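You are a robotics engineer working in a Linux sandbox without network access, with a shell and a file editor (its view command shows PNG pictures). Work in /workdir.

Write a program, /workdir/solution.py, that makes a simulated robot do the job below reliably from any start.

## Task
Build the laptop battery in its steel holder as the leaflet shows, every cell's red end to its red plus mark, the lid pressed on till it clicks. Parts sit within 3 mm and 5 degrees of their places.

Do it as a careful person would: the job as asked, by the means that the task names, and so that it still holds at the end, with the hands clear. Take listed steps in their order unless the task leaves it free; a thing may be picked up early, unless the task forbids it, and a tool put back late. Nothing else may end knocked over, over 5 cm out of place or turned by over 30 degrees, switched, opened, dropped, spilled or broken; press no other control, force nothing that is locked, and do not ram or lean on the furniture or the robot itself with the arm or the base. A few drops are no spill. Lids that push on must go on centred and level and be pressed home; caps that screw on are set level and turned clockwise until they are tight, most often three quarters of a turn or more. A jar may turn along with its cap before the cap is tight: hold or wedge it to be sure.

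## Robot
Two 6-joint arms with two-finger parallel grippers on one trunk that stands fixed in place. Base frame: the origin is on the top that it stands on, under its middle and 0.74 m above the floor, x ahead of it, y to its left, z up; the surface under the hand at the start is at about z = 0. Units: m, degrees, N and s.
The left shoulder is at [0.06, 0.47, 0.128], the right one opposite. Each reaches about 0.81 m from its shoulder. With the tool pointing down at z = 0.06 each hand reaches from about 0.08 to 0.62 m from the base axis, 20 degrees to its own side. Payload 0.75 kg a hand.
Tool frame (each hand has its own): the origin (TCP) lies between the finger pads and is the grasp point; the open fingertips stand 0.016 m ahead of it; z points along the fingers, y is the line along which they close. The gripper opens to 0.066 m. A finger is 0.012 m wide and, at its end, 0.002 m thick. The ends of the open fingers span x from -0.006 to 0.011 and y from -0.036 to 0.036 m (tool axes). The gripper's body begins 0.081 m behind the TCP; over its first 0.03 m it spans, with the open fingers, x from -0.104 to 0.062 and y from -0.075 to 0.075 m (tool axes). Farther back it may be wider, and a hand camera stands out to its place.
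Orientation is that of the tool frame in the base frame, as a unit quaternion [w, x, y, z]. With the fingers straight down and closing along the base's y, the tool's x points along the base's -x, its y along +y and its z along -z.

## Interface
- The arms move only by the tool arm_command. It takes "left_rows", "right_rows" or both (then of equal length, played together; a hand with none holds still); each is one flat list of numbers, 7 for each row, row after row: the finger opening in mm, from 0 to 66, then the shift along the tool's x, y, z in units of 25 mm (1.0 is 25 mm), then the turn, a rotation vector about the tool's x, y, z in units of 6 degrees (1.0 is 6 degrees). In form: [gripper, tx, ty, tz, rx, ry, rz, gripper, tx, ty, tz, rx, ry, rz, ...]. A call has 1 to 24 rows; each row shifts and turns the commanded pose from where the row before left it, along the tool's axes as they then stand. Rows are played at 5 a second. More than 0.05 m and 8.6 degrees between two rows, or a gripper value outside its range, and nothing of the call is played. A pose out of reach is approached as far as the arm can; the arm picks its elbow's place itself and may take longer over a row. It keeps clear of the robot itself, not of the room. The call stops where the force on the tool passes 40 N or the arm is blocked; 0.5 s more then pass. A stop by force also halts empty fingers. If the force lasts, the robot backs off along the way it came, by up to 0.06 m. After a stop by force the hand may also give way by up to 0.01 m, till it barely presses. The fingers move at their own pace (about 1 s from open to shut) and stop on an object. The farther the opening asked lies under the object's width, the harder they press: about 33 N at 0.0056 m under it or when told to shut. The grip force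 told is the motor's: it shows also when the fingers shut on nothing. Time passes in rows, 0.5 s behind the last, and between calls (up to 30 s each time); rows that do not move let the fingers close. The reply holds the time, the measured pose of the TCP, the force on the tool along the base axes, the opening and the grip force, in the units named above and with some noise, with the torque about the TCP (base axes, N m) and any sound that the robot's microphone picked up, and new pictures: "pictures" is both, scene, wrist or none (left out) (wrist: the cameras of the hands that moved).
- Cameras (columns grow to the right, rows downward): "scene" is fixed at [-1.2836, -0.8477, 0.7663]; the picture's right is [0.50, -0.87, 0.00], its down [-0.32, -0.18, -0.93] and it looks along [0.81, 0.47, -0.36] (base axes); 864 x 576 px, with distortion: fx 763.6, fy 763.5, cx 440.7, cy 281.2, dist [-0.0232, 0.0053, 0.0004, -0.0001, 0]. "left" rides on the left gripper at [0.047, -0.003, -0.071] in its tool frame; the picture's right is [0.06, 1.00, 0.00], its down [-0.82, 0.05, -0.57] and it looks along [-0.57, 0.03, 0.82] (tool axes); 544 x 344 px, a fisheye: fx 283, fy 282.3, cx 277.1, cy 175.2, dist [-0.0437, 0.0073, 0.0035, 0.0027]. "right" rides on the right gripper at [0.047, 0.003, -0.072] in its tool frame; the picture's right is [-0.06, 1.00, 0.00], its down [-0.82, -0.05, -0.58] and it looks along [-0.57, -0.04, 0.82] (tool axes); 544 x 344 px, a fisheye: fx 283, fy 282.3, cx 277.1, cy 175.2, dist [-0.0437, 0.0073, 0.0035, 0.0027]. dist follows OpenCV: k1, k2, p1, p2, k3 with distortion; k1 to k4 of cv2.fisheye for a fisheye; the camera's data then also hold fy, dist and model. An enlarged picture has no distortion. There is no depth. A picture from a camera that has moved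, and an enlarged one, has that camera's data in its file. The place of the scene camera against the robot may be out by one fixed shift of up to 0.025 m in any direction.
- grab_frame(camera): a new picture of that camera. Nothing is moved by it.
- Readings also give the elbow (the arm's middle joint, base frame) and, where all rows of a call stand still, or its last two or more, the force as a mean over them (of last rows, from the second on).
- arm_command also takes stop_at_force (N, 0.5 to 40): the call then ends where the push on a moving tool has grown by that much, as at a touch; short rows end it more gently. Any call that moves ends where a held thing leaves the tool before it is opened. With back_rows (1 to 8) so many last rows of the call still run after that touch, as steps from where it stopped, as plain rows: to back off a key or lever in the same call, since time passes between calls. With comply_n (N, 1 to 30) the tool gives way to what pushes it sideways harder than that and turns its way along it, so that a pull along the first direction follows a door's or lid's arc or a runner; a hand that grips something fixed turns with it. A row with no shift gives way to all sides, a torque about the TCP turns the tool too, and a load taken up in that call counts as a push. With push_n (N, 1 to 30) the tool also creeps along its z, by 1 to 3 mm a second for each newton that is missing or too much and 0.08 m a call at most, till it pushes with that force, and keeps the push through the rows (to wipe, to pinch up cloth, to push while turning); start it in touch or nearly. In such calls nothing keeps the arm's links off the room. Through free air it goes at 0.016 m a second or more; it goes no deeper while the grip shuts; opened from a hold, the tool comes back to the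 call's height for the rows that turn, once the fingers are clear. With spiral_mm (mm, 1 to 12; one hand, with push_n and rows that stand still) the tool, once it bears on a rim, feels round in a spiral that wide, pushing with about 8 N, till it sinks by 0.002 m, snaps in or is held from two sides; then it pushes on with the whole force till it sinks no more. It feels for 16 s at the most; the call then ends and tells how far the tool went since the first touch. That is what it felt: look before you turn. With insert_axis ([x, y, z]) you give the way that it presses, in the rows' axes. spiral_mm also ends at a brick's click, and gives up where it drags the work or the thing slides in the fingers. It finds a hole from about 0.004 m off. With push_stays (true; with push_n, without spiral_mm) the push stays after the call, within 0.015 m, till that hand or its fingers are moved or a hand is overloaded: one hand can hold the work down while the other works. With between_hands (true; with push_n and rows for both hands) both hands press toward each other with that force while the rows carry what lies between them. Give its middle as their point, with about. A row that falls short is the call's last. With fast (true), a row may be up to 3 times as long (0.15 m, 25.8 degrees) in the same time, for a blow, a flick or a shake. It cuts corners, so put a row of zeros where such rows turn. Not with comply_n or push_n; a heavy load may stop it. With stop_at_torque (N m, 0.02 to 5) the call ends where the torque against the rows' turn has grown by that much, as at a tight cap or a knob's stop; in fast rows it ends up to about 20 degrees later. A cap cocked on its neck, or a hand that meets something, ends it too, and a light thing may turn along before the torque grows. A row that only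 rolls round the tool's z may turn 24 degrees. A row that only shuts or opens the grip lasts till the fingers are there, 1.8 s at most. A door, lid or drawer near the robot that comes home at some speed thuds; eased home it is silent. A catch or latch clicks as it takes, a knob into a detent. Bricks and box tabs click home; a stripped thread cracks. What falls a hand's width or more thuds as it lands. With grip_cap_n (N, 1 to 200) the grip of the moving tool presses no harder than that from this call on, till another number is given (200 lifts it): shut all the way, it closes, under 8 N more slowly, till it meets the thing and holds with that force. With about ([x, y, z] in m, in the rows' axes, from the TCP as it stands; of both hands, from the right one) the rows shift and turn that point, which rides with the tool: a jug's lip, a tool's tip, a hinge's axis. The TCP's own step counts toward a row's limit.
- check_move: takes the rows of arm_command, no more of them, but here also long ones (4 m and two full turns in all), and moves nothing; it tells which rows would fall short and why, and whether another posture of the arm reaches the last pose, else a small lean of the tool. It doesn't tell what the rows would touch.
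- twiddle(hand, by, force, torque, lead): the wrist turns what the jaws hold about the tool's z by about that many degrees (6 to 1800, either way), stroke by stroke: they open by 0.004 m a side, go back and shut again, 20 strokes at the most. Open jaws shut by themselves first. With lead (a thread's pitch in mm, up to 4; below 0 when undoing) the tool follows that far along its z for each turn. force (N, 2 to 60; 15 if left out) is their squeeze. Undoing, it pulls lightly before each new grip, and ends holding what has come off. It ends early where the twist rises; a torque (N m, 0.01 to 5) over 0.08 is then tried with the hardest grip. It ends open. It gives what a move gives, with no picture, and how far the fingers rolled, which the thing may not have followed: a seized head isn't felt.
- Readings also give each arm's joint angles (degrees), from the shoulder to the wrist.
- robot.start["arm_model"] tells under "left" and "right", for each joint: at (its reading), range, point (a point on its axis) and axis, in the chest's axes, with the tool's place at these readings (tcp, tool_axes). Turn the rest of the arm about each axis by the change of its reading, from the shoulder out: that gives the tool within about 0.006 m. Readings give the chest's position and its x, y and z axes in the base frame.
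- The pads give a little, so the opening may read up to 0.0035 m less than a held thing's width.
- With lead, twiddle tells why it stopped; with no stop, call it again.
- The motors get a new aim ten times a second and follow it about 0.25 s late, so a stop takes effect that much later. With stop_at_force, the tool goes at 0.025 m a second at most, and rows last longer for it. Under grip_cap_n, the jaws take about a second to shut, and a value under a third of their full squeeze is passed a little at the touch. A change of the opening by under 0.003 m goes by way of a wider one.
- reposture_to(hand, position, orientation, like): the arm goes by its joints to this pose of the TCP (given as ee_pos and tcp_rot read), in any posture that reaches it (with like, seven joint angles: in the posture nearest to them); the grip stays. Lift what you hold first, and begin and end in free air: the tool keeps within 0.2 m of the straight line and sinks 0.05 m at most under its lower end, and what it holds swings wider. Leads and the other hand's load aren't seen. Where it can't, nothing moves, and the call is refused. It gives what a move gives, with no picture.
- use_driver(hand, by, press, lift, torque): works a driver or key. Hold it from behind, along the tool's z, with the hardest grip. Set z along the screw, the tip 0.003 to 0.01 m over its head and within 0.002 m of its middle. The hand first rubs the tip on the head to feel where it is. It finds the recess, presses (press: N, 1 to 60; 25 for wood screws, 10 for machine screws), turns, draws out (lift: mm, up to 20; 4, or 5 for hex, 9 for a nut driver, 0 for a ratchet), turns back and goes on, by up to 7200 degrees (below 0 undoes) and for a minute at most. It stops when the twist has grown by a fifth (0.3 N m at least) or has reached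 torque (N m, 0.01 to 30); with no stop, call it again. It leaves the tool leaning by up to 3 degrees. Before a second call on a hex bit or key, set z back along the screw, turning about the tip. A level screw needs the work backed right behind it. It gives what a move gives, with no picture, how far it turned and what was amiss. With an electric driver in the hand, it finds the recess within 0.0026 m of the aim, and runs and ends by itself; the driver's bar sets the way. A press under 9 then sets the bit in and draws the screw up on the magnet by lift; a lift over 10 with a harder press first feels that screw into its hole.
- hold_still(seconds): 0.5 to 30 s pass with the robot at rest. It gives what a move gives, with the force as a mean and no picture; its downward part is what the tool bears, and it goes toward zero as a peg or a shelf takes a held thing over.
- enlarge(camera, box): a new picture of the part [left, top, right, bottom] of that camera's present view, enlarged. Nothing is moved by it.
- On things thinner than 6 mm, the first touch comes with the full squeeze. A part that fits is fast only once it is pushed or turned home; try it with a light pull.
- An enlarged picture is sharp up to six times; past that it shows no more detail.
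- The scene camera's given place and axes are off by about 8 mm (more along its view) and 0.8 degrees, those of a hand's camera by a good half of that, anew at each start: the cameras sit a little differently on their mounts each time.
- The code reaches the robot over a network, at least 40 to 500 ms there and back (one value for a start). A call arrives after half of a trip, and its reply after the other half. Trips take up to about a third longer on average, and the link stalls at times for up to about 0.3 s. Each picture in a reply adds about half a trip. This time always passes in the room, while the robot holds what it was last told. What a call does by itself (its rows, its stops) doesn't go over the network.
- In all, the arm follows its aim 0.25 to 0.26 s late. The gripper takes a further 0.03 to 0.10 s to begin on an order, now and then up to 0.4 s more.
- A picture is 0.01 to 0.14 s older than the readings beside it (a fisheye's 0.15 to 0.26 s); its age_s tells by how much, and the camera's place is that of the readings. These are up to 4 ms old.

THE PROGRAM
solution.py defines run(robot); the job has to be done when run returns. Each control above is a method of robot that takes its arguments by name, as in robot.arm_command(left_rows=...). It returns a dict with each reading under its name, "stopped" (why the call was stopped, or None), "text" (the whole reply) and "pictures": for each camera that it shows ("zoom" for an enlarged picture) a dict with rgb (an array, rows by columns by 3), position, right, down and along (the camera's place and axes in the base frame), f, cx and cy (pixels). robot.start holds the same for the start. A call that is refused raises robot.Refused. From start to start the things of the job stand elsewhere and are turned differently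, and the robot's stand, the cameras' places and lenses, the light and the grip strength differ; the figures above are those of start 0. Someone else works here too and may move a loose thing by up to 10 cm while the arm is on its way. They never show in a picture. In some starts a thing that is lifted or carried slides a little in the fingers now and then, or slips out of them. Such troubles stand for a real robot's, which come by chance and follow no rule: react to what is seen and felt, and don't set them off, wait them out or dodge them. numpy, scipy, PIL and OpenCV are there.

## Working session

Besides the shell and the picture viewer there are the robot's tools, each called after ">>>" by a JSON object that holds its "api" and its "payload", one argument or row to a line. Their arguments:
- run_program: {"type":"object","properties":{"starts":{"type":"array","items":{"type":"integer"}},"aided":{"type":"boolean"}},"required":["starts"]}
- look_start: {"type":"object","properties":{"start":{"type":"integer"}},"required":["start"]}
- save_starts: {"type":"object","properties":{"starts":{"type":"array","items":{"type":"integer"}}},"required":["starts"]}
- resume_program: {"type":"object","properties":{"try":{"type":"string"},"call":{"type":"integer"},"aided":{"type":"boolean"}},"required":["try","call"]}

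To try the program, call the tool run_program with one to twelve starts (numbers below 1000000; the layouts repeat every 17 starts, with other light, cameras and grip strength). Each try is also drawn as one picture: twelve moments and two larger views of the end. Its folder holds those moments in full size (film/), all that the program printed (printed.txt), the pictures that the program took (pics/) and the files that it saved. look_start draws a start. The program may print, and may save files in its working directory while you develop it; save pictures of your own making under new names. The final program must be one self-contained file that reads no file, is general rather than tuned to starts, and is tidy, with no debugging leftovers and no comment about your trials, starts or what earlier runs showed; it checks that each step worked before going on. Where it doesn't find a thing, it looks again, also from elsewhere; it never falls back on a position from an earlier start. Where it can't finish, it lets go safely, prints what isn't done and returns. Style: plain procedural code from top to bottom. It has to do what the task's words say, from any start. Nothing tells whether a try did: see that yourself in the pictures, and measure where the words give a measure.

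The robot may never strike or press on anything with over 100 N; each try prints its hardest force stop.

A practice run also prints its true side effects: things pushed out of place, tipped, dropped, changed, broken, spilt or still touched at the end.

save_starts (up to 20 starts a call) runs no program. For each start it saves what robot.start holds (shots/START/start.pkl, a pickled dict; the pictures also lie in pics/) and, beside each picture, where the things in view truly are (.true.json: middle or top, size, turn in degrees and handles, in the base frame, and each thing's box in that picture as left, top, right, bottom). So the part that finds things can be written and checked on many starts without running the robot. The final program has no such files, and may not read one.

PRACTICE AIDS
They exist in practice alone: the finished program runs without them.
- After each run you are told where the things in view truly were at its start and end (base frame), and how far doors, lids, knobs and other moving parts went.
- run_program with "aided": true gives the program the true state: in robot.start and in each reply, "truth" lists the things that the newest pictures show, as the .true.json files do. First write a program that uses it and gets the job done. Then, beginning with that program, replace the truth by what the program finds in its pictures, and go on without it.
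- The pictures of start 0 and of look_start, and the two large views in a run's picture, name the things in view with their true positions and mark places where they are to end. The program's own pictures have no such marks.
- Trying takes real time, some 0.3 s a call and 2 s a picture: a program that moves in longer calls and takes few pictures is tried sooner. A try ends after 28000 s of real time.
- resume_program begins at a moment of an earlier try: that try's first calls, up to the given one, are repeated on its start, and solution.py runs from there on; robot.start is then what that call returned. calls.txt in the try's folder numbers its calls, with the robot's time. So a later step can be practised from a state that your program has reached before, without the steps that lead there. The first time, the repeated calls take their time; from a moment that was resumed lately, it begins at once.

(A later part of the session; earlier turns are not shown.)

```bash
cd /workdir/src; cat a_geometry.py b_vision.py
```

```text
"""Build the six-cell laptop battery in its steel holder, guided by the two hand cameras.

Lengths are in mm and angles in degrees. A pose is a 4 x 4 matrix in the base frame. A thing's x
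points to the battery's plus end, its y to the rear and its z up. A hand's origin lies between the
ends of its fingers; its z points up the fingers, and its x is the way its camera looks.
"""
from contextlib import suppress

import cv2
import numpy as np
from numpy.linalg import inv, norm
from scipy.ndimage import gaussian_filter1d
from scipy.spatial import ConvexHull
from scipy.spatial.transform import Rotation


# ---------------------------------------------------------------- poses

def pose(x=0.0, y=0.0, z=0.0, yaw=0.0, pitch=0.0, roll=0.0):
    out = np.eye(4)
    out[:3, :3] = Rotation.from_euler("ZYX", [yaw, pitch, roll], degrees=True).as_matrix()
    out[:3, 3] = x, y, z
    return out


def from_twist(twist):
    out = np.eye(4)
    out[:3, :3] = Rotation.from_rotvec(twist[3:], degrees=True).as_matrix()
    out[:3, 3] = twist[:3]
    return out


def to_twist(frame):
    return np.r_[frame[:3, 3], Rotation.from_matrix(frame[:3, :3]).as_rotvec(degrees=True)]


def moved(frame, points):
    return np.asarray(points, float) @ frame[:3, :3].T + frame[:3, 3]


def put_at(frame, point):
    return pose(*(point - frame[:3, 3])) @ frame


def bearing(way):
    return np.degrees(np.arctan2(way[1], way[0]))


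def level(frame, z=0.0):
    return pose(frame[0, 3], frame[1, 3], z, bearing(frame[:, 0]))


def is_near(first, second, distance):
    return norm(first[:3, 3] - second[:3, 3]) < distance


def unit(vectors):
    return vectors / (norm(vectors, axis=-1, keepdims=True) + 1e-12)


# ---------------------------------------------------------------- shapes of the things

def solid(points, tint):
    """A convex body of one colour, with its faces and the edges between them."""
    points = np.array(points, float)
    hull = ConvexHull(points)
    ends, sides = [], []
    for i, neighbours in enumerate(hull.neighbors):
        for k, j in enumerate(neighbours):
            if i < j and hull.equations[i, :3] @ hull.equations[j, :3] < 0.9999:
                ends.append(np.delete(hull.simplices[i], k))
                sides.append(hull.equations[[i, j]])
    middle = points.mean(0)
    return {"points": points, "ends": np.array(ends), "sides": np.array(sides), "tint": tint, "middle": middle,
            "radius": norm(points - middle, axis=1).max(), "planes": np.unique(hull.equations.round(6), axis=0)}


def corners(xs, ys, zs):
    return [(x, y, z) for x in xs for y in ys for z in zs]


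def box(xs, ys, zs, tint):
    return solid(corners(xs, ys, zs), tint)


def rod(profile, tint):
    angles = np.radians(np.arange(0, 360, 12))
    return solid([(x, radius * np.cos(a), radius * np.sin(a)) for x, radius in profile for a in angles], tint)


def holder_shape():
    shape = [box((-125, 125), (-48, 48), (0, 12), "steel"), box((-99.7, 99.7), (-46.95, -36.05), (12, 12.1), "yellow")]
    bar = [(0, 12), (0, 16.2), (1.9, 18.3), (4.6, 18.3), (4.6, 12)]
    for a in (-1, 1):
        for b in (-1, 1):
            shape.append(solid([(a * (107.8 + d), b * y, z) for d, z in bar for y in (12.3, 28.4)], "blue"))
            shape.append(solid([(a * x, b * (28.3 + d), z) for d, z in bar for x in (91.6, 112.4)], "blue"))
    return shape


def shell_shape():
    shape = [box((-106.9, 106.9), (-27.45, 27.45), (0, 2), "black"), box((-105, 105), (15.7, 17.8), (2, 10.5), "black"),
             box((-105, 105), (-6.3, -3.8), (2, 10.5), "black"), box((-105.1, 105.1), (20.45, 25.65), (2, 9.2), "white")]
    wall = [(0, 0), (0, 11.6), (0.5, 12.1), (1.5, 12.1), (1.5, 0)]
    for a in (-1, 1):
        shape.append(solid([(x, a * (27.5 - d), z) for d, z in wall for x in (-106.4, 106.4)], "black"))
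        shape.append(solid([(a * (106.9 - d), y, z) for d, z in wall for y in (-27, 27)], "black"))
        shape.append(box((a * 57.1, a * 105.1), (17.8, 20.45), (2, 9.2), "white"))
        shape += [box((a * PITCH / 2 + b * 2.1, a * PITCH / 2 + b * 3), (-26, 16), (2, 8), "black") for b in (-1, 1)]
    for x in (-PITCH, 0, PITCH):
        for y in (REAR_ROW, FRONT_ROW):
            shape += [box((x + 15.5, x + 30.1), (y - 6.4, y + 6.45), (2, 2.03), "red"),
                      box((x + 18.05, x + 27.45), (y - 0.25, y + 1.85), (2, 2.05), "white"),
                      box((x + 21.7, x + 23.8), (y - 3.95, y + 5.6), (2, 2.05), "white"),
                      box((x - 27.5, x - 23.15), (y + 0.7, y + 2.85), (2, 2.05), "white")]
    return shape


def fingertips(opening):
    shape, y = [], opening / 2
    for a in (-1, 1):
        shape.append(solid(corners((-5, 5), (a * (y - 0.15), a * (y + 1.45)), (0,))
                           + corners((-9, 14), (a * (y + 2.4), a * (y + 14.35)), (24,)), "black"))
        shape.append(box((-9.5, 14.5), (a * (y + 2), a * (y + 15)), (24, 25), "hidden"))
    return shape


def fingers(opening):
    """Somewhat more than what the fingers hide from their camera."""
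    shape, y = [], opening / 2 - 0.2
    for a in (-1, 1):
        shape.append(solid(corners((-5.4, 5.4), (a * (y - 0.3), a * (y + 2)), (0,))
                           + corners((-16.5, 28.5), (a * (y + 5), a * (y + 36)), (56,)), "hidden"))
        shape.append(box((-16.5, 22.5), (a * (y + 8), a * (y + 45)), (41, 76), "hidden"))
    return shape


PITCH, REAR_ROW, FRONT_ROW = 71.9, 6.0, -16.0
SHAPES = {
    "holder": holder_shape(),
    "shell": shell_shape(),
    "rack": [box((-105, 105), (-30, 30), (0, 5), "tan"), box((-19, 99), (-4, 4), (5, 13), "tan"),
             box((-92.7, -83.7), (-24, 24), (5, 13), "tan"), box((-52.7, -43.7), (-24, 24), (5, 13), "tan")],
    "plate": [box((-1.8, 1.8), (-19.8, 19.8), (15, 17), "ivory"), box((-0.8, 0.8), (-19.8, 19.8), (0, 4.5), "ivory"),
              box((-1.8, 1.8), (-19.8, -17.8), (4.5, 15), "ivory"), box((-1.8, 1.8), (17.8, 19.8), (4.5, 15), "ivory"),
              box((-1.8, 1.8), (-17.8, 17.8), (4.5, 15), "steel")],
    "board": [box((-55, 55), (-0.8, 0.8), (0, 16), "olive"), box((-13.1, 13.1), (0.8, 5.6), (10.2, 16.4), "blue")],
    "cell": [rod(((-32.3, 8.4), (-31.7, 9), (20.5, 9)), "green"), rod(((20.5, 9), (31, 9)), "red"),
             rod(((-32.45, 7.4), (-32.3, 7.4)), "metal")],
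    "lid": [solid(corners((-109, 109), (-29.5, 29.5), (0, 13.7)) + corners((-108.7, 108.7), (-29.2, 29.2), (14,)), "black"),
            box((-48.6, 22.25), (-5.2, 4.6), (14, 14.1), "white")],
    "mast": [rod(((0, 50), (55, 50), (130, 35)), "hidden")],
    "fallen_plate": [box((-19.8, 19.8), (-8.5, 8.5), (-1.5, 1.5), "pale")],
    "fallen_board": [box((-55, 55), (-8, 8), (-0.8, 0.8), "moss"), box((-13.1, 13.1), (2.2, 8.4), (0.8, 5.6), "blue")],
}

# The mix of red, green and blue that rises on entering a body of each tint.
CONTRAST = {"red": (1, -0.5, -0.5), "green": (-0.8, 1, -0.2), "blue": (-1, 0, 1), "yellow": (0.5, 0.5, -1), "tan": (1, 0, -1),
            "black": (-0.33, -0.33, -0.33), "white": (0, 0.5, 0.5), "ivory": (-0.5, 0, 1), "olive": (-1.2, 2, -0.8),
            "metal": (0.8, -1, 0.2), "pale": (0, 0.5, 0.5), "moss": (-1.2, 2, -0.8)}
FAINT = ("metal", "olive")

# Where the parts stand in the parts rack.
RACKED = {"plate 1": pose(-88.2, 0, 5), "plate 2": pose(-48.2, 0, 5), "board": pose(40, 0.2, 5)}
# Where the shell belongs on the holder and the other parts on the shell, in the leaflet's order.
SEATS = {"shell": pose(0, 0, 12), "plate 1": pose(-PITCH / 2, -5, 2), "plate 2": pose(PITCH / 2, -5, 2),
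         "board": pose(0, 19.4, 2),
         "cell 1": pose(PITCH, REAR_ROW, 11), "cell 2": pose(0, REAR_ROW, 11), "cell 3": pose(-PITCH, REAR_ROW, 11),
         "cell 4": pose(PITCH, FRONT_ROW, 11), "cell 5": pose(0, FRONT_ROW, 11), "cell 6": pose(-PITCH, FRONT_ROW, 11),
         "lid": pose(0, 0, 7.6)}


def kind(name):
    return name.split()[0]


def hidden(name):
    """The thing's shape as something that only blocks the view."""
    return [dict(body, tint="hidden") for body in SHAPES[kind(name)]]


# ---------------------------------------------------------------- pictures

def project(picture, points):
    if picture.get("model") != "fisheye":
        return picture["f"] * points[:, :2] / np.maximum(points[:, 2:], 1e-3) + (picture["cx"], picture["cy"])
    radius = norm(points[:, :2], axis=1, keepdims=True) + 1e-9
    angle = np.arctan2(radius, points[:, 2:])
    bent = angle * np.polyval([*picture["dist"][::-1], 1], angle ** 2)
    return points[:, :2] * bent / radius * (picture["f"], picture["fy"]) + (picture["cx"] - 0.5, picture["cy"] - 0.5)


def rays(picture, pixels):
    if picture.get("model") != "fisheye":
        return unit(np.c_[(pixels - (picture["cx"], picture["cy"])) / picture["f"], np.ones(len(pixels))])
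    flat = (pixels - (picture["cx"] - 0.5, picture["cy"] - 0.5)) / (picture["f"], picture["fy"])
    angle = bent = norm(flat, axis=1, keepdims=True)
    for _ in range(8):
        angle = bent / np.polyval([*picture["dist"][::-1], 1], angle ** 2)
    return np.c_[unit(flat) * np.sin(angle), np.cos(angle)]


def sample(image, pixels):
    pixels = pixels.astype(np.float32)
    return cv2.remap(image.astype(np.float32), pixels[..., 0], pixels[..., 1], cv2.INTER_LINEAR, borderMode=cv2.BORDER_REPLICATE)


def in_picture(picture, pixels):
    return np.all((pixels > 4) & (pixels < np.array(picture["rgb"].shape[1::-1]) - 5), axis=-1)


def cast(scene, directions):
    """Distance and tint of what each ray meets first; the scene lists (pose before the camera, shape)."""
    depth, tint = np.full(len(directions), np.inf), np.full(len(directions), "", "U8")
    for frame, shape in scene:
        eye, ways = inv(frame)[:3, 3], directions @ frame[:3, :3]
        for body in shape:
            toward = body["middle"] - eye
            near = np.flatnonzero(toward @ toward - (ways @ toward) ** 2 < body["radius"] ** 2)
            if len(near):
                slope = ways[near] @ body["planes"][:, :3].T + 1e-12
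                reach = -(body["planes"] @ np.r_[eye, 1]) / slope
                enter, leave = np.where(slope < 0, reach, -np.inf).max(1), np.where(slope > 0, reach, np.inf).min(1)
                hit = (enter < leave) & (enter > 0) & (enter < depth[near])
                depth[near[hit]], tint[near[hit]] = enter[hit], body["tint"]
    return depth, tint


def outline(picture, frame, model, others):
    """Points of the model's visible colour borders, with their inward direction in the picture and their contrast.

    A point is worth the more, the fewer others share its tint and direction.
    """
    found = [np.zeros((0, 12))]
    tints = []
    for place, shape in model:
        eye = inv(frame @ place)[:, 3]
        for body in shape:
            if body["tint"] in CONTRAST:
                facing = body["sides"] @ eye > 0
                for a, b in body["points"][body["ends"][facing[:, 0] != facing[:, 1]]]:
                    count = int(min(150, picture["f"] * norm(unit(a - eye[:3]) - unit(b - eye[:3])) / 5 + 0.7))
                    a, b, middle = moved(place, [a, b, body["middle"]])
                    points = a + np.outer((np.arange(count) + 0.5) / max(count, 1), b - a)
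                    found.append(np.c_[points, np.tile(np.r_[b - a, middle, CONTRAST[body["tint"]]], (count, 1))])
                    tints += [body["tint"]] * count
    found = np.vstack(found)
    seen = moved(frame, found[:, :3])
    keep = in_picture(picture, project(picture, seen)) & (seen[:, 2] > 10)
    points, along, middle, contrast = np.hsplit(found[keep], 4)
    seen, tints = seen[keep], np.array(tints, "U8")[keep]
    pixels = project(picture, seen)
    inward = unit(project(picture, moved(frame, points + 1e-3 * along)) - pixels) @ [[0, 1], [-1, 0]]
    inward *= np.sign(np.sum((project(picture, moved(frame, points + 1e-3 * (middle - points))) - pixels) * inward, 1))[:, None]
    scene = [(frame @ place, shape) for place, shape in model] + others
    depth, met = cast(scene, rays(picture, np.vstack([pixels, pixels + 1.5 * inward, pixels - 1.5 * inward])))
    _, inside, outside = np.split(met, 3)
    keep = (depth[:len(seen)] > norm(seen, axis=1) - 0.5) & (inside == tints) & (outside != tints) & (outside != "hidden")
    group = np.unique(np.char.add(tints, np.abs(along).argmax(1).astype(str))[keep], return_inverse=True)[1]
    return {"picture": picture, "points": points[keep], "pixels": pixels[keep], "inward": inward[keep], "contrast": contrast[keep],
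            "tints": tints[keep], "worth": np.bincount(group)[group] ** -0.5}


def find_edges(border, reach):
    """Adds where the picture shows each point of the border, within reach pixels, and how clearly."""
    steps = np.arange(-reach - 3, reach + 3.01, 0.5)
    line = border["pixels"][:, None] + steps[:, None] * border["inward"][:, None]
    beside = (border["inward"] @ [[0, 1], [-1, 0]])[:, None]
    colours = sum(sample(border["picture"]["rgb"], line + side * beside) for side in (-1.5, 0, 1.5)) / 3
    rise = 2 * gaussian_filter1d(np.sum(colours * border["contrast"][:, None], 2), 1.6, order=1, mode="nearest")
    before, here, after, steps = rise[:, 5:-7], rise[:, 6:-6], rise[:, 7:-5], steps[6:-6]
    peaks = np.where((here >= before) & (here > after), here, 0)
    best = np.arange(len(here)), np.argmax(peaks * np.exp(-0.5 * (steps / (0.8 * reach)) ** 2), 1)
    fine = 0.25 * (after - before)[best] / np.maximum((2 * here - before - after)[best], 1e-6)
    shift = np.where(peaks[best] > 0, steps[best[1]] + fine, 0)
    border.update(edges=border["pixels"] + shift[:, None] * border["inward"], clear=np.clip((peaks[best] - 1) / 3, 0, 1),
                  reach=np.full(len(shift), reach))


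def fit(views, model, placed, doubt, guess, reaches):
    """Finds the numbers x for which the model, at placed(view, x) before the camera, lies on the pictures' edges.

    doubt is how far from zero each number is likely to be.
    """
    x, stiffness = np.array(guess, float), np.diag(np.array(doubt, float) ** -2)
    for reach in reaches:
        borders = [(view, outline(picture, placed(view, x), model, view["others"])) for view in views for picture in view["pictures"]]
        borders = [(view, border) for view, border in borders if len(border["points"]) > 5]
        if not borders:
            break
        for view, border in borders:
            zoom = border["picture"]["f"] / view["pictures"][0]["f"]
            find_edges(border, max(3, round(reach * zoom ** (1 if reach > 3 else 0.5))))
        clear, scale = (np.concatenate([border[key] for _, border in borders]) for key in ("clear", "reach"))
        for width in (1, 0.7, 0.5, 0.35, 0.25, 0.25):
            misses = misfit(borders, placed, x)
            slopes = np.transpose([(misfit(borders, placed, x + step) - misses) / 1e-3 for step in 1e-3 * np.eye(len(x))])
            weights = clear / (1 + (misses / (width * scale)) ** 2) ** 2 / 4
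            x -= np.linalg.solve(slopes.T @ (weights[:, None] * slopes) + stiffness, slopes.T @ (weights * misses) + stiffness @ x)
    return x


def misfit(borders, placed, x):
    return np.concatenate([np.sum((project(b["picture"], moved(placed(view, x), b["points"])) - b["edges"]) * b["inward"], 1)
                           for view, b in borders])


def contrast_at(border, pixels):
    """How plainly, from -1 to 1, the picture shows each point of the border at those pixels."""
    image = cv2.GaussianBlur(border["picture"]["rgb"].astype(np.float32), (0, 0), 1.2)
    rise = sample(image, pixels + 2 * border["inward"]) - sample(image, pixels - 2 * border["inward"])
    return np.tanh(np.sum(rise * border["contrast"], -1) / 15)


def shown(view, model, frame):
    """How plainly, up to 1, the view shows the borders of all the model's tints at that pose before the camera."""
    borders = [outline(picture, frame, model, view["others"]) for picture in view["pictures"]]
    borders = [dict(border, plain=contrast_at(border, border["pixels"][None])[0]) for border in borders if len(border["points"]) > 5]
    if not borders:
        return 0.0
    plain, worth, tints = (np.concatenate([border[key] for border in borders]) for key in ("plain", "worth", "tints"))
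    names, counts = np.unique(tints, return_counts=True)
    scores = [max(0.03, np.average(plain[tints == name], weights=worth[tints == name])) for name in names]
    return np.exp(np.average(np.log(scores), weights=np.minimum(counts, 10) * ~np.isin(names, FAINT) + 1e-6))


def scan(view, model, frame, spans, step):
    """The twist, on a grid of that step within the spans, at which the model's outline shows the most contrast."""
    picture = view["pictures"][0]
    border = outline(picture, frame, model, view["others"])
    if len(border["points"]) <= 5:
        return np.zeros(6)
    few = np.unique((np.cumsum(border["worth"]) * 250 / border["worth"].sum()).astype(int), return_index=True)[1]
    worth = np.maximum(border["worth"], border["worth"].sum() / 250)[few]
    border.update({key: border[key][few] for key in ("points", "inward", "contrast")})
    steps = [step] * 3 + [np.degrees(step / norm(border["points"], axis=1).max())] * 3
    axes = [size * np.arange(-int(span / size), int(span / size) + 1) for span, size in zip(spans, steps)]
    shifts, twists, scores = np.array(corners(*axes[:3])), [], []
    for turn in corners(*axes[3:]):
        cloud = moved(from_twist((0, 0, 0) + turn), border["points"]) + shifts[:, None]
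        pixels = project(picture, moved(frame, cloud.reshape(-1, 3))).reshape(len(shifts), -1, 2)
        twists.append(np.c_[shifts, np.tile(turn, (len(shifts), 1))])
        scores.append(np.average(contrast_at(border, pixels), 1, worth))
    return np.vstack(twists)[np.argmax(np.concatenate(scores) - 0.003 * norm(np.vstack(twists), axis=1))]


def tint_masks(rgb):
    """The pixels of each tint, judged against the grey of the table."""
    colours = cv2.GaussianBlur(rgb.astype(np.float32), (0, 0), 0.7) + 8
    red, blue, light = np.log(colours[..., 0] / colours[..., 1]), np.log(colours[..., 2] / colours[..., 1]), colours.mean(2)
    grey = (np.abs(red) < 0.2) & (np.abs(blue) < 0.2) & (light > 0.7 * np.percentile(light, 80))
    if grey.any():
        red, blue, light = red - np.median(red[grey]), blue - np.median(blue[grey]), light / np.median(light[grey])
    pale = cv2.morphologyEx(np.log(np.maximum(light, 0.75)) + np.minimum(blue, 0), cv2.MORPH_CLOSE, np.ones((7, 7)))
    pale = cv2.morphologyEx(pale, cv2.MORPH_TOPHAT, np.ones((31, 31)))
    return {"red": (red > 0.35) & (blue > -0.3), "green": (red < -0.3) & (blue < 0.05), "blue": (blue > 0.2) & (red < -0.1),
            "yellow": (blue < -0.45) & (red > -0.05) & (red < 0.3), "tan": (blue > -0.45) & (blue < -0.13) & (red > 0.03) & (red < 0.3),
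            "black": (light < 0.6) & (np.abs(red) < 0.3) & (np.abs(blue) < 0.3), "pale": np.minimum(pale / 0.2, 1) * (light > 1.02),
            "moss": (red < -0.1) & (blue < -0.1) & (blue < red / 2)}


def match(views, shape, height, tints, middle, spans, count):
    """The likeliest level poses of a shape, as (score, pose), in a map of the table made from the views."""
    step, rim = 2.5, 2.5 * round(max(norm(body["points"], axis=1).max() for body in shape) / 2.5 + 8)
    xs, ys = np.meshgrid(*(np.arange(m - span - rim, m + span + rim, step) for m, span in zip(middle, spans)))
    maps, cover = np.zeros((len(tints),) + xs.shape, np.float32), np.full(xs.shape, 1e-6, np.float32)
    for view in views:
        picture = view["pictures"][0]
        points = moved(inv(view["camera"]), np.c_[xs.ravel(), ys.ravel(), np.full(xs.size, height)])
        pixels = project(picture, points)
        free = in_picture(picture, pixels) & ~np.isin(cast(view["others"], unit(points))[1], ("hidden", "steel", "white", "blue"))
        weight = (free * ((view["camera"][2, 3] - height) / norm(points, axis=1)) ** 6).reshape(xs.shape)
        masks = tint_masks(picture["rgb"])
        maps += [weight * sample(masks[tint], pixels.reshape(xs.shape + (2,))) for tint in tints]
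        cover += weight
    us, vs = np.meshgrid(*[np.arange(-rim, rim + 0.1, step)] * 2)
    plan = cast([(pose(z=-1e5), shape)], unit(np.c_[us.ravel(), vs.ravel(), np.full(us.size, -1e5)]))[1].reshape(us.shape)
    yaws = np.arange(0, 360, 3)
    scores = np.zeros((len(yaws), len(xs) - len(us) + 1, xs.shape[1] - len(us) + 1), np.float32)
    for tint, seen in zip(tints, maps / cover):
        mask = (plan == tint).astype(np.float32)
        stencil = cv2.GaussianBlur(mask, (0, 0), 1.5) - 0.9 * cv2.GaussianBlur(mask, (0, 0), 5)
        stencil /= np.sum(stencil * mask)
        for k, yaw in enumerate(yaws):
            turned = cv2.warpAffine(stencil, cv2.getRotationMatrix2D((rim / step, rim / step), -float(yaw), 1), stencil.shape)
            scores[k] += np.log(np.clip(cv2.matchTemplate(seen, turned, cv2.TM_CCORR), 1e-3, None)) / len(tints)
    xs, ys = xs[:scores.shape[1], :scores.shape[2]] + rim, ys[:scores.shape[1], :scores.shape[2]] + rim
    found = []
    for _ in range(count):
        k, i, j = np.unravel_index(scores.argmax(), scores.shape)
        found.append((np.exp(scores[k, i, j]), pose(xs[i, j], ys[i, j], 0, yaws[k])))
        apart = np.abs(moved(inv(found[-1][1]), np.stack([xs, ys, 0 * xs], -1)))
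        scores[:, (apart[..., 0] < rim) & (apart[..., 1] < rim / 4)] = -np.inf
    return found
```

```bash
cd /workdir/src; cat c_motion.py d_find.py
```

```text
# ---------------------------------------------------------------- moving an arm

UPPER_ARM, FOREARM, WRIST = 305.94, 300.0, 199.8
HAND = pose(2.5, 0, 16, pitch=180)  # the hand's frame in the tool's
STRAIGHT = pose(pitch=90)[:3, :3]  # the tool's axes when the wrist is not bent


def joints_at(arm, hand):
    tool = hand @ inv(HAND)
    x, y, z = wrist = tool[:3, 3] - WRIST * tool[:3, 2] - arm["shoulder"]
    elbow = np.arccos(np.clip((wrist @ wrist - UPPER_ARM ** 2 - FOREARM ** 2) / (2 * UPPER_ARM * FOREARM), -1, 1))
    lift = -np.arctan2(z, np.hypot(x, y)) - np.arctan2(FOREARM * np.sin(elbow), UPPER_ARM + FOREARM * np.cos(elbow))
    forearm = Rotation.from_euler("ZY", [np.arctan2(y, x), lift + elbow])
    twist, bend, roll = (forearm.inv() * Rotation.from_matrix(tool[:3, :3] @ STRAIGHT.T)).as_euler("XYX")
    if np.cos(twist) < 0:
        twist, bend, roll = twist - np.pi * np.sign(twist), -bend, roll - np.pi * np.sign(roll)
    return np.degrees([np.arctan2(y, x), lift, elbow, twist, bend, roll])


def hand_at(arm, joints):
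    frame = pose(*arm["shoulder"], joints[0], joints[1]) @ pose(UPPER_ARM, pitch=joints[2]) @ pose(FOREARM)
    frame[:3, :3] = frame[:3, :3] @ Rotation.from_euler("XYX", joints[3:], degrees=True).as_matrix() @ STRAIGHT
    return frame @ pose(z=WRIST) @ HAND


def reading(arm, name):
    return np.array(arm["reply"][arm["side"] + "_" + name])


def read_pose(arm):
    """The hand's pose as the motors tell it."""
    tool = pose(*1000 * reading(arm, "ee_pos"))
    tool[:3, :3] = Rotation.from_quat(np.roll(reading(arm, "tcp_rot"), -1)).as_matrix()
    return tool @ HAND


def hand_pose(arm):
    """The hand's pose with the joints' errors taken out."""
    return hand_at(arm, joints_at(arm, read_pose(arm)) + arm["errors"])


def rows_through(arm, goals, stride=25, turn=8):
    rows, tool = [], read_pose(arm) @ inv(HAND)
    for goal in goals:
        goal = hand_at(arm, joints_at(arm, goal) - arm["errors"]) @ inv(HAND)
        way = to_twist(inv(tool) @ goal)
        count = int(max(norm(way[:3]) / stride, norm(way[3:]) / turn)) + 1
        for k in range(count):
            shift = Rotation.from_rotvec(-way[3:] * k / count, degrees=True).apply(way[:3] / count)
            rows.append([arm["opening"], *shift / 25, *way[3:] / count / 6])
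        tool = goal
    return rows


def play(arm, rows, **options):
    for first in range(0, len(rows), 24):
        flat = [float(value) for row in rows[first:first + 24] for value in row]
        arm["reply"] = arm["robot"].arm_command(**{arm["side"] + "_rows": flat}, **options)
        if arm["reply"]["stopped"]:
            raise RuntimeError(arm["reply"]["stopped"])
        if "leant on" in arm["reply"]["text"]:
            raise RuntimeError("an arm has touched something")


def rest(arm, count):
    return [[arm["opening"], 0, 0, 0, 0, 0, 0]] * count


def go(arm, *goals, stride=25):
    play(arm, rows_through(arm, goals, stride) + rest(arm, 1))
    arm["strain"] = arm["strain"] + to_twist(inv(hand_pose(arm)) @ goals[-1])


def set_opening(arm, opening, **options):
    arm["opening"] = opening
    play(arm, rest(arm, 4), **options)


def outward(arm, point):
    return unit((point - arm["shoulder"]) * (1, 1, 0))


def from_shoulder(arm, frame):
    return norm(frame[:2, 3] - arm["shoulder"][:2])


def rise(arm, height):
    """Lifts the hand slowly by at least that much, leaning the aim against the sag toward the shoulder."""
    start = hand_pose(arm)
    go(arm, pose(*5 * outward(arm, start[:3, 3]) + (0, 0, 14)) @ start, pose(*6 * outward(arm, start[:3, 3]) + (0, 0, height + 14)) @ start, stride=6)
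    short = start[2, 3] + height - hand_pose(arm)[2, 3]
    if short > 3:
        go(arm, pose(z=short + 3) @ hand_pose(arm), stride=6)


def hub(arm):
    """A place on the arm's own side where the hand can turn freely, clear of the mast and the shoulder."""
    return pose(160, 220 * arm["sign"], 70, -90 * arm["sign"])


def route(arm, goal):
    """A way to the goal that stays above the things on the table and makes its large turns at the hub."""
    now, middle = hand_pose(arm), hub(arm)
    first, last = (pose(z=max(0, middle[2, 3] - end[2, 3])) @ end for end in (now, goal))
    turn = norm(to_twist(inv(now) @ goal)[3:])
    if norm(goal[:2, 3] - now[:2, 3]) < 170 and turn < 40:
        return [first, last, goal]
    return [first, put_at(now, middle[:3, 3])] + [middle] * int(turn > 120) + [put_at(goal, middle[:3, 3]), last, goal]


def upright_at_hub(arm, hand):
    """The pose high over the hub from which the wrist has only to bend to point the hand that way."""
    bend = np.degrees(np.arccos(hand[2, 2])) * unit(np.cross(hand[:3, 2], (0, 0, 1)))
    return put_at(from_twist(np.r_[0, 0, 0, bend]) @ hand, hub(arm)[:3, 3] + (0, 0, 80))


def travel(arm, goal):
    now = hand_pose(arm)
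    if now[2, 2] < 0.82 and now[2, 3] > 120:
        go(arm, now @ pose(z=40), upright_at_hub(arm, now), stride=15)
    go(arm, *route(arm, goal))


def in_reach(arm, goals):
    flat = [float(value) for row in rows_through(arm, goals, 1000, 90) for value in row]
    return "short" not in arm["robot"].check_move(**{arm["side"] + "_rows": flat})["text"]


def park(arm):
    spot = pose(220, 330 * arm["sign"], 180, -90 * arm["sign"])
    if norm(spot[:3, 3] - hand_pose(arm)[:3, 3]) > 60:
        travel(arm, spot)


def inch(arm, goal, way, step, gain=0.55, slack=1.0):
    """One short step along the way, which also makes up for part of the error across it.

    Errors that are smaller than the jerk of a sticking joint are left alone.
    """
    now = hand_pose(arm)
    error, up = goal[:3, 3] - now[:3, 3], now[:3, 2]
    error -= error @ way * way
    across = np.cross((0, 0, 1), outward(arm, now[:3, 3]))
    swing, twist = error @ across, to_twist(goal @ inv(now))[3:] @ up
    error -= swing * across
    swing, twist = swing * (abs(swing) > 0.4 * slack), twist * (abs(twist) > 0.15 * slack)
    turn = gain * (np.degrees(np.cross(swing * across, up) / (WRIST + 16)) + twist * up)
    go(arm, put_at(from_twist(np.r_[0, 0, 0, turn]) @ now, now[:3, 3] + gain * (error + swing * across) + step * way))
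    if "out of reach" in arm["reply"]["text"]:
        raise RuntimeError("the hand cannot get there")


def glide(arm, goal, up=(0, 0, 1), mouth=0.0, force=6.5, beyond=0.0):
    """Lowers the hand to the goal, or up to `beyond` past it, till it bears on something; gives its height above the goal.

    Just over the height `mouth` it slows down till it is lined up.
    """
    up, forces = np.array(up, float), []
    for _ in range(70):
        error = goal[:3, 3] - hand_pose(arm)[:3, 3]
        height = -error @ up
        forces.append(reading(arm, "contact_force"))
        push = forces[-1] - np.median(forces[:7], 0)
        touching = push @ up > 2 or norm(push) > 4
        if not touching:
            arm["strain"] = np.zeros(6)
        if height < 0.5 - beyond or push @ up > force:
            break
        astray = 0 < mouth < height < mouth + 4 and norm(error + height * up) > 0.8
        inch(arm, goal, -up, 0.5 if astray else np.clip(0.09 * height, 1.5, 5), 0 if touching or height < mouth - 4 else 0.55)
    return height


def slide(arm, way, length, gain=0.0):
    """Moves the hand sideways by that length, or till what it holds meets a wall."""
    start, free = hand_pose(arm), reading(arm, "contact_force")
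    for _ in range(16):
        if (hand_pose(arm) - start)[:3, 3] @ way > length or (free - reading(arm, "contact_force")) @ way > 6:
            break
        inch(arm, start, way, 1, gain)


def drag(arm, spot, way, length):
    """Sets the shut fingers on what lies at the spot, and draws it that far along the way under a light push."""
    ahead = way * np.sign(way @ outward(arm, spot))
    off_mast = np.cross((0, 0, 1), unit(spot)) * np.clip(85 - norm(spot) / 2, 0, 22)
    goal = pose(*spot) @ from_twist(np.r_[0, 0, 0, off_mast]) @ pose(yaw=bearing(ahead), pitch=10)
    arm["opening"] = 0
    travel(arm, pose(z=32) @ goal)
    glide(arm, goal, force=3, beyond=8)
    for _ in range(int(length / 2) + 30):
        if (hand_pose(arm)[:3, 3] - spot) @ way > length or reading(arm, "contact_force") @ way < -22:
            break
        lift = np.clip(0.3 * (reading(arm, "contact_force")[2] - 3), -0.8, 2.5)
        go(arm, pose(*2 * way + (0, 0, lift)) @ hand_pose(arm))
    ease(arm)
    rise(arm, 25)


def press(arm, way, force):
    """Presses along the way with that force; tells whether something was heard to snap in."""
    play(arm, rest(arm, 12), push_n=force, insert_axis=(way @ (hand_pose(arm) @ inv(HAND))[:3, :3]).tolist())
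    return any(sound in str(arm["reply"].get("heard")) for sound in ("snap", "click"))


def ease(arm, lift=0.0):
    """Takes back what the aim has gone past the hand since it touched, so that the arm stops pushing."""
    go(arm, pose(z=lift) @ hand_pose(arm) @ from_twist(-arm["strain"]))
    arm["strain"] = np.zeros(6)


# ---------------------------------------------------------------- finding things

SHOWN = 0.35  # the least score at which a thing counts as seen
# For each kind: the height of its tell-tale colours, those colours, the height of its origin and the least score in a map.
LOOKS = {"shell": (5, ("red", "black"), 0, 0.35), "lid": (10, ("black",), 0, 0.4), "rack": (5, ("tan",), 0, 0.35),
         "cell": (15, ("green", "red"), 14, 0.4)}


def new_arm(robot, side, built):
    """An arm's state. Each arm keeps its own map of the things; both share the list of parts that are built in."""
    sign = 1 if side == "left" else -1
    arm = {"robot": robot, "side": side, "sign": sign, "shoulder": np.array([60.0, 470 * sign, 128]), "reply": robot.start,
           "errors": np.zeros(6), "strain": np.zeros(6), "opening": 66, "held": None, "things": {}, "homes": {},
           "shell": SEATS["shell"], "built": built}
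    picture = robot.start["pictures"][side]
    camera = pose(*1000 * np.array(picture["position"]))
    camera[:3, :3] = Rotation.from_matrix(np.c_[picture["right"], picture["down"], picture["along"]]).as_matrix()
    arm["eye"] = inv(read_pose(arm)) @ camera
    return arm


def look(arm, zoom=0, toward=None):
    """A view from the hand's camera; zoom adds an enlargement, that many pixels wide, round a point."""
    play(arm, rest(arm, 2), pictures="wrist")
    pictures, hand = [arm["reply"]["pictures"][arm["side"]]], hand_pose(arm)
    if zoom:
        middle = project(pictures[0], moved(inv(hand @ arm["eye"]), [toward]))[0]
        left, top = np.clip(middle - zoom / 2, 0, np.array(pictures[0]["rgb"].shape[1::-1]) - zoom).astype(int).tolist()
        pictures.append(arm["robot"].enlarge(camera=arm["side"], box=[left, top, left + zoom, top + zoom])["pictures"]["zoom"])
    return {"pictures": pictures, "hand": hand, "camera": hand @ arm["eye"], "joints": joints_at(arm, read_pose(arm)),
            "others": [(inv(arm["eye"]), fingers(arm["width"] if arm["held"] else arm["opening"])),
                       (inv(hand @ arm["eye"]) @ pose(pitch=-90), SHAPES["mast"])]}


def measure(view, things, names, doubt, *searches, riders=(), least=SHOWN):
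    """Corrects the poses of the named things, as one rigid group, if the view shows them; tells how plainly it does.

    doubt and each search hold three shifts and three turns along the axes of the first thing.
    Riders go along with the group and hide parts of it.
    """
    first, lens = things[names[0]], inv(view["camera"])
    model = [(inv(first) @ things[name], SHAPES[kind(name)]) for name in names]
    model += [(inv(first) @ things[name], hidden(name)) for name in riders]
    names = [*names, *riders]
    view = dict(view, others=view["others"] + [(lens @ things[name], SHAPES[kind(name)]) for name in things if name not in names])
    guess = np.eye(4)
    for spans in searches:
        guess = guess @ from_twist(scan(view, model, lens @ first @ guess, spans, norm((lens @ first)[:3, 3]) / 100))
    found = first @ from_twist(fit([view], model, lambda _, x: lens @ first @ from_twist(x), doubt, to_twist(guess), (5, 3, 3, 2)))
    score = shown(view, model, lens @ found)
    if score > least:
        things.update({name: found @ place for name, (place, _) in zip(names, model)})
    return score


def find_fingers(arm):
    """Corrects where the camera sits on the hand, from its view of the open fingers."""
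    view = dict(look(arm, 250, moved(hand_pose(arm), (0, 0, 5))), others=[])
    model, frame = [(np.eye(4), fingertips(66))], inv(arm["eye"])
    guess = scan(view, model, frame, (16, 16, 18, 0, 0, 0), 1.3)
    found = frame @ from_twist(fit([view], model, lambda _, x: frame @ from_twist(x), (8, 8, 8, 0.3, 0.3, 0.3), guess, (4, 3, 2)))
    if shown(view, model, found) < 0.8:
        return False
    arm["eye"] = inv(found)
    return True


def find_holder(arm):
    """The holder's rough pose, and the views from above that it took to find it."""
    views = []
    travel(arm, pose(z=110) @ hub(arm))
    for x, y in ((160, 30), (230, 70), (150, 120), (160, -60)):
        go(arm, pose(x, y * arm["sign"], 180, -90 * arm["sign"], 15 + y / 10))
        views.append(look(arm))
        if arm["held"]:
            views[-1]["others"].append((inv(arm["eye"]) @ arm["grasp"], hidden(arm["held"])))
        score, holder = match(views, SHAPES["holder"], 14, ("blue", "yellow"), (150, 0), (170, 170), 1)[0]
        if score > 0.6:
            return holder, views
    raise RuntimeError("the holder was not found")


def calibrate(arm):
    """Finds the holder, and the errors of the arm's joints from views of it."""
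    holder, views = find_holder(arm)
    views = views[-1:]

    def placed(view, x):
        camera = hand_at(arm, view["joints"] + x[:6]) @ pose(pitch=x[6], roll=x[7]) @ arm["eye"]
        return inv(camera) @ holder @ pose(x[8], x[9], 0, x[10])

    model, doubt = [(np.eye(4), SHAPES["holder"])], (0.7, 1, 1, 3, 2, 3, 0.4, 0.4, 30, 30, 6)
    x = fit(views, model, placed, doubt, np.r_[arm["errors"], np.zeros(5)], (14, 10, 6, 3))
    fingers_found = False
    for spot in (pose(10, 0, 110), pose(20, 0, 45), pose(-45, 0, 55), pose(0, 0, 75, 60 * arm["sign"])):
        arm["errors"] = x[:6]
        go(arm, holder @ pose(x[8], x[9]) @ facing(arm, holder) @ spot)
        fingers_found = fingers_found or find_fingers(arm)
        views.append(look(arm))
        x = fit(views, model, placed, doubt, x, (24, 16, 10, 6, 3, 2))
        if min(shown(view, model, placed(view, x)) for view in views) < 0.6:
            raise RuntimeError("the holder is not where it was seen")
    if not fingers_found:
        raise RuntimeError(f"the {arm['side']} camera does not show its fingers")
    arm["errors"], arm["eye"] = x[:6], pose(pitch=x[6], roll=x[7]) @ arm["eye"]
    arm["things"]["holder"] = holder @ pose(x[8], x[9], 0, x[10])


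def survey(arm):
    """Views that cover the table on the arm's side."""
    views = []
    arm["opening"] = 66
    travel(arm, pose(z=110) @ hub(arm))
    for x, y in ((220, 250), (170, 330), (60, 270), (170, 130), (150, 30)):
        go(arm, pose(x, y * arm["sign"], 200, -90 * arm["sign"], min(20, 10 + y / 10)))
        views.append(look(arm))
    return views


def gap_to(things, name, point):
    """The level way from a thing's outline to the point; zero if the point is over the thing."""
    local, body = moved(inv(things[name]), point), SHAPES[kind(name)][0]["points"]
    return things[name][:3, :3] @ ((local - np.clip(local, body.min(0), body.max(0))) * (1, 1, 0))


def confirm(views, things, wanted, spot):
    """The score and the pose of a thing near that spot, on the table or on top of something, in the view that shows most of it."""
    model = [(spot, SHAPES[wanted])]
    view = max(views, key=lambda view: len(outline(view["pictures"][0], inv(view["camera"]), model, view["others"])["points"]))
    sight, tries = view["camera"][:3, 3] - spot[:3, 3], []
    on_top = any(not gap_to(things, name, spot[:3, 3]).any() for name in ("holder", "lid") if name in things)
    for raised in (0,) if wanted == "rack" else (0, 10, 20)[on_top:]:
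        for yaw in (0, 180) if wanted in ("lid", "rack") else (0,):
            group = {wanted: pose(*sight * raised / sight[2]) @ spot @ pose(yaw=yaw)}
            if wanted == "rack":
                group["board"] = group["rack"] @ RACKED["board"]
            tilt = 0.5 + raised / 2
            score = measure(view, group, list(group), (8, 8, 3, 0.01 if wanted == "cell" else tilt, tilt, 4), (9, 9, 0, 0, 0, 4))
            tries.append((score - raised / 300, group[wanted]))
        if max(score for score, _ in tries) > 0.8:
            break
    return max(tries, key=lambda found: found[0])


def spot_things(arm, views, wanted):
    """The poses of the loose things of that kind that the views show, the plainest first."""
    height, tints, base, least = LOOKS[wanted]
    found = match(views, SHAPES[wanted], height, tints, (140, 170 * arm["sign"]), (320, 320), 9 if wanted == "cell" else 4)
    found = [confirm(views, arm["things"], wanted, pose(z=base) @ spot) for score, spot in found if score > least]
    spots = [seat_of(arm, name) for name in arm["built"] if kind(name) == wanted]
    count = len(spots)
    for score, spot in sorted(found, key=lambda found: -found[0]):
        on_holder = norm(gap_to(arm["things"], "holder", spot[:3, 3])) < 16
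        if score > (0.78 if wanted == "cell" and not on_holder else 0.62) and all(norm(spot[:2, 3] - other[:2, 3]) > 14 for other in spots):
            spots.append(spot)
    return spots[count:]


def take_stock(arm):
    """Makes the arm's map of the loose things anew, and gives the views."""
    views, things = survey(arm), arm["things"]
    loose = [name for name in SEATS if name not in arm["built"]]
    for name in loose + ["rack"]:
        things.pop(name, None)
    for wanted in LOOKS:
        names = [name for name in loose + ["rack"] * ("board" in loose) if kind(name) == wanted]
        if names:
            things.update(zip(names, sorted(spot_things(arm, views, wanted)[:len(names)], key=lambda spot: -from_shoulder(arm, spot))))
    if "rack" in things:
        things.update({name: things["rack"] @ RACKED[name] for name in loose if name in RACKED})
    return views


def seat_of(arm, name):
    holder = arm["things"]["holder"]
    return holder @ SEATS[name] if name == "shell" else holder @ arm["shell"] @ SEATS[name]


def see_holder(arm, view, span=4):
    """Corrects the pose of the holder, and of the shell in its corners; tells whether the view shows them."""
    built, holder = arm["built"], level(arm["things"]["holder"])
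    things = dict(arm["things"], holder=holder)
    things.update({name: holder @ arm["shell"] @ (np.eye(4) if name == "shell" else SEATS[name]) for name in built})
    search = (span, span, 0, 0, 0, span / 6)
    score = measure(view, things, ["holder"] + built[:1], (4, 4, 1, 0.3, 0.3, 2), search, riders=built[1:], least=0.3)
    if score < (0.3 if is_near(holder, things["holder"], 3) else 0.55):
        return False
    if built:
        measure(view, things, ["holder"], (0.7, 0.7, 0.01, 0.01, 0.01, 0.3), riders=built)
        measure(view, things, ["shell"], (0.7, 0.7, 0.01, 0.01, 0.01, 0.3), riders=built[1:])
        arm["shell"] = inv(things["holder"]) @ things["shell"]
    arm["things"].update(things)
    return True


def view_holder(arm, x, zoom=0, toward=(0, 0, 0)):
    """A view of the holder with the open hand over its x; follows the holder if it has been moved."""
    arm["opening"] = 66
    for _ in range(3):
        holder = arm["things"]["holder"]
        travel(arm, holder @ pose(x, 0, 56) @ facing(arm, holder))
        view = look(arm, zoom, moved(holder, toward))
        if see_holder(arm, view, 14):
            return view
        arm["things"]["holder"] = find_holder(arm)[0]
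    raise RuntimeError("the holder is not where it was seen")
```

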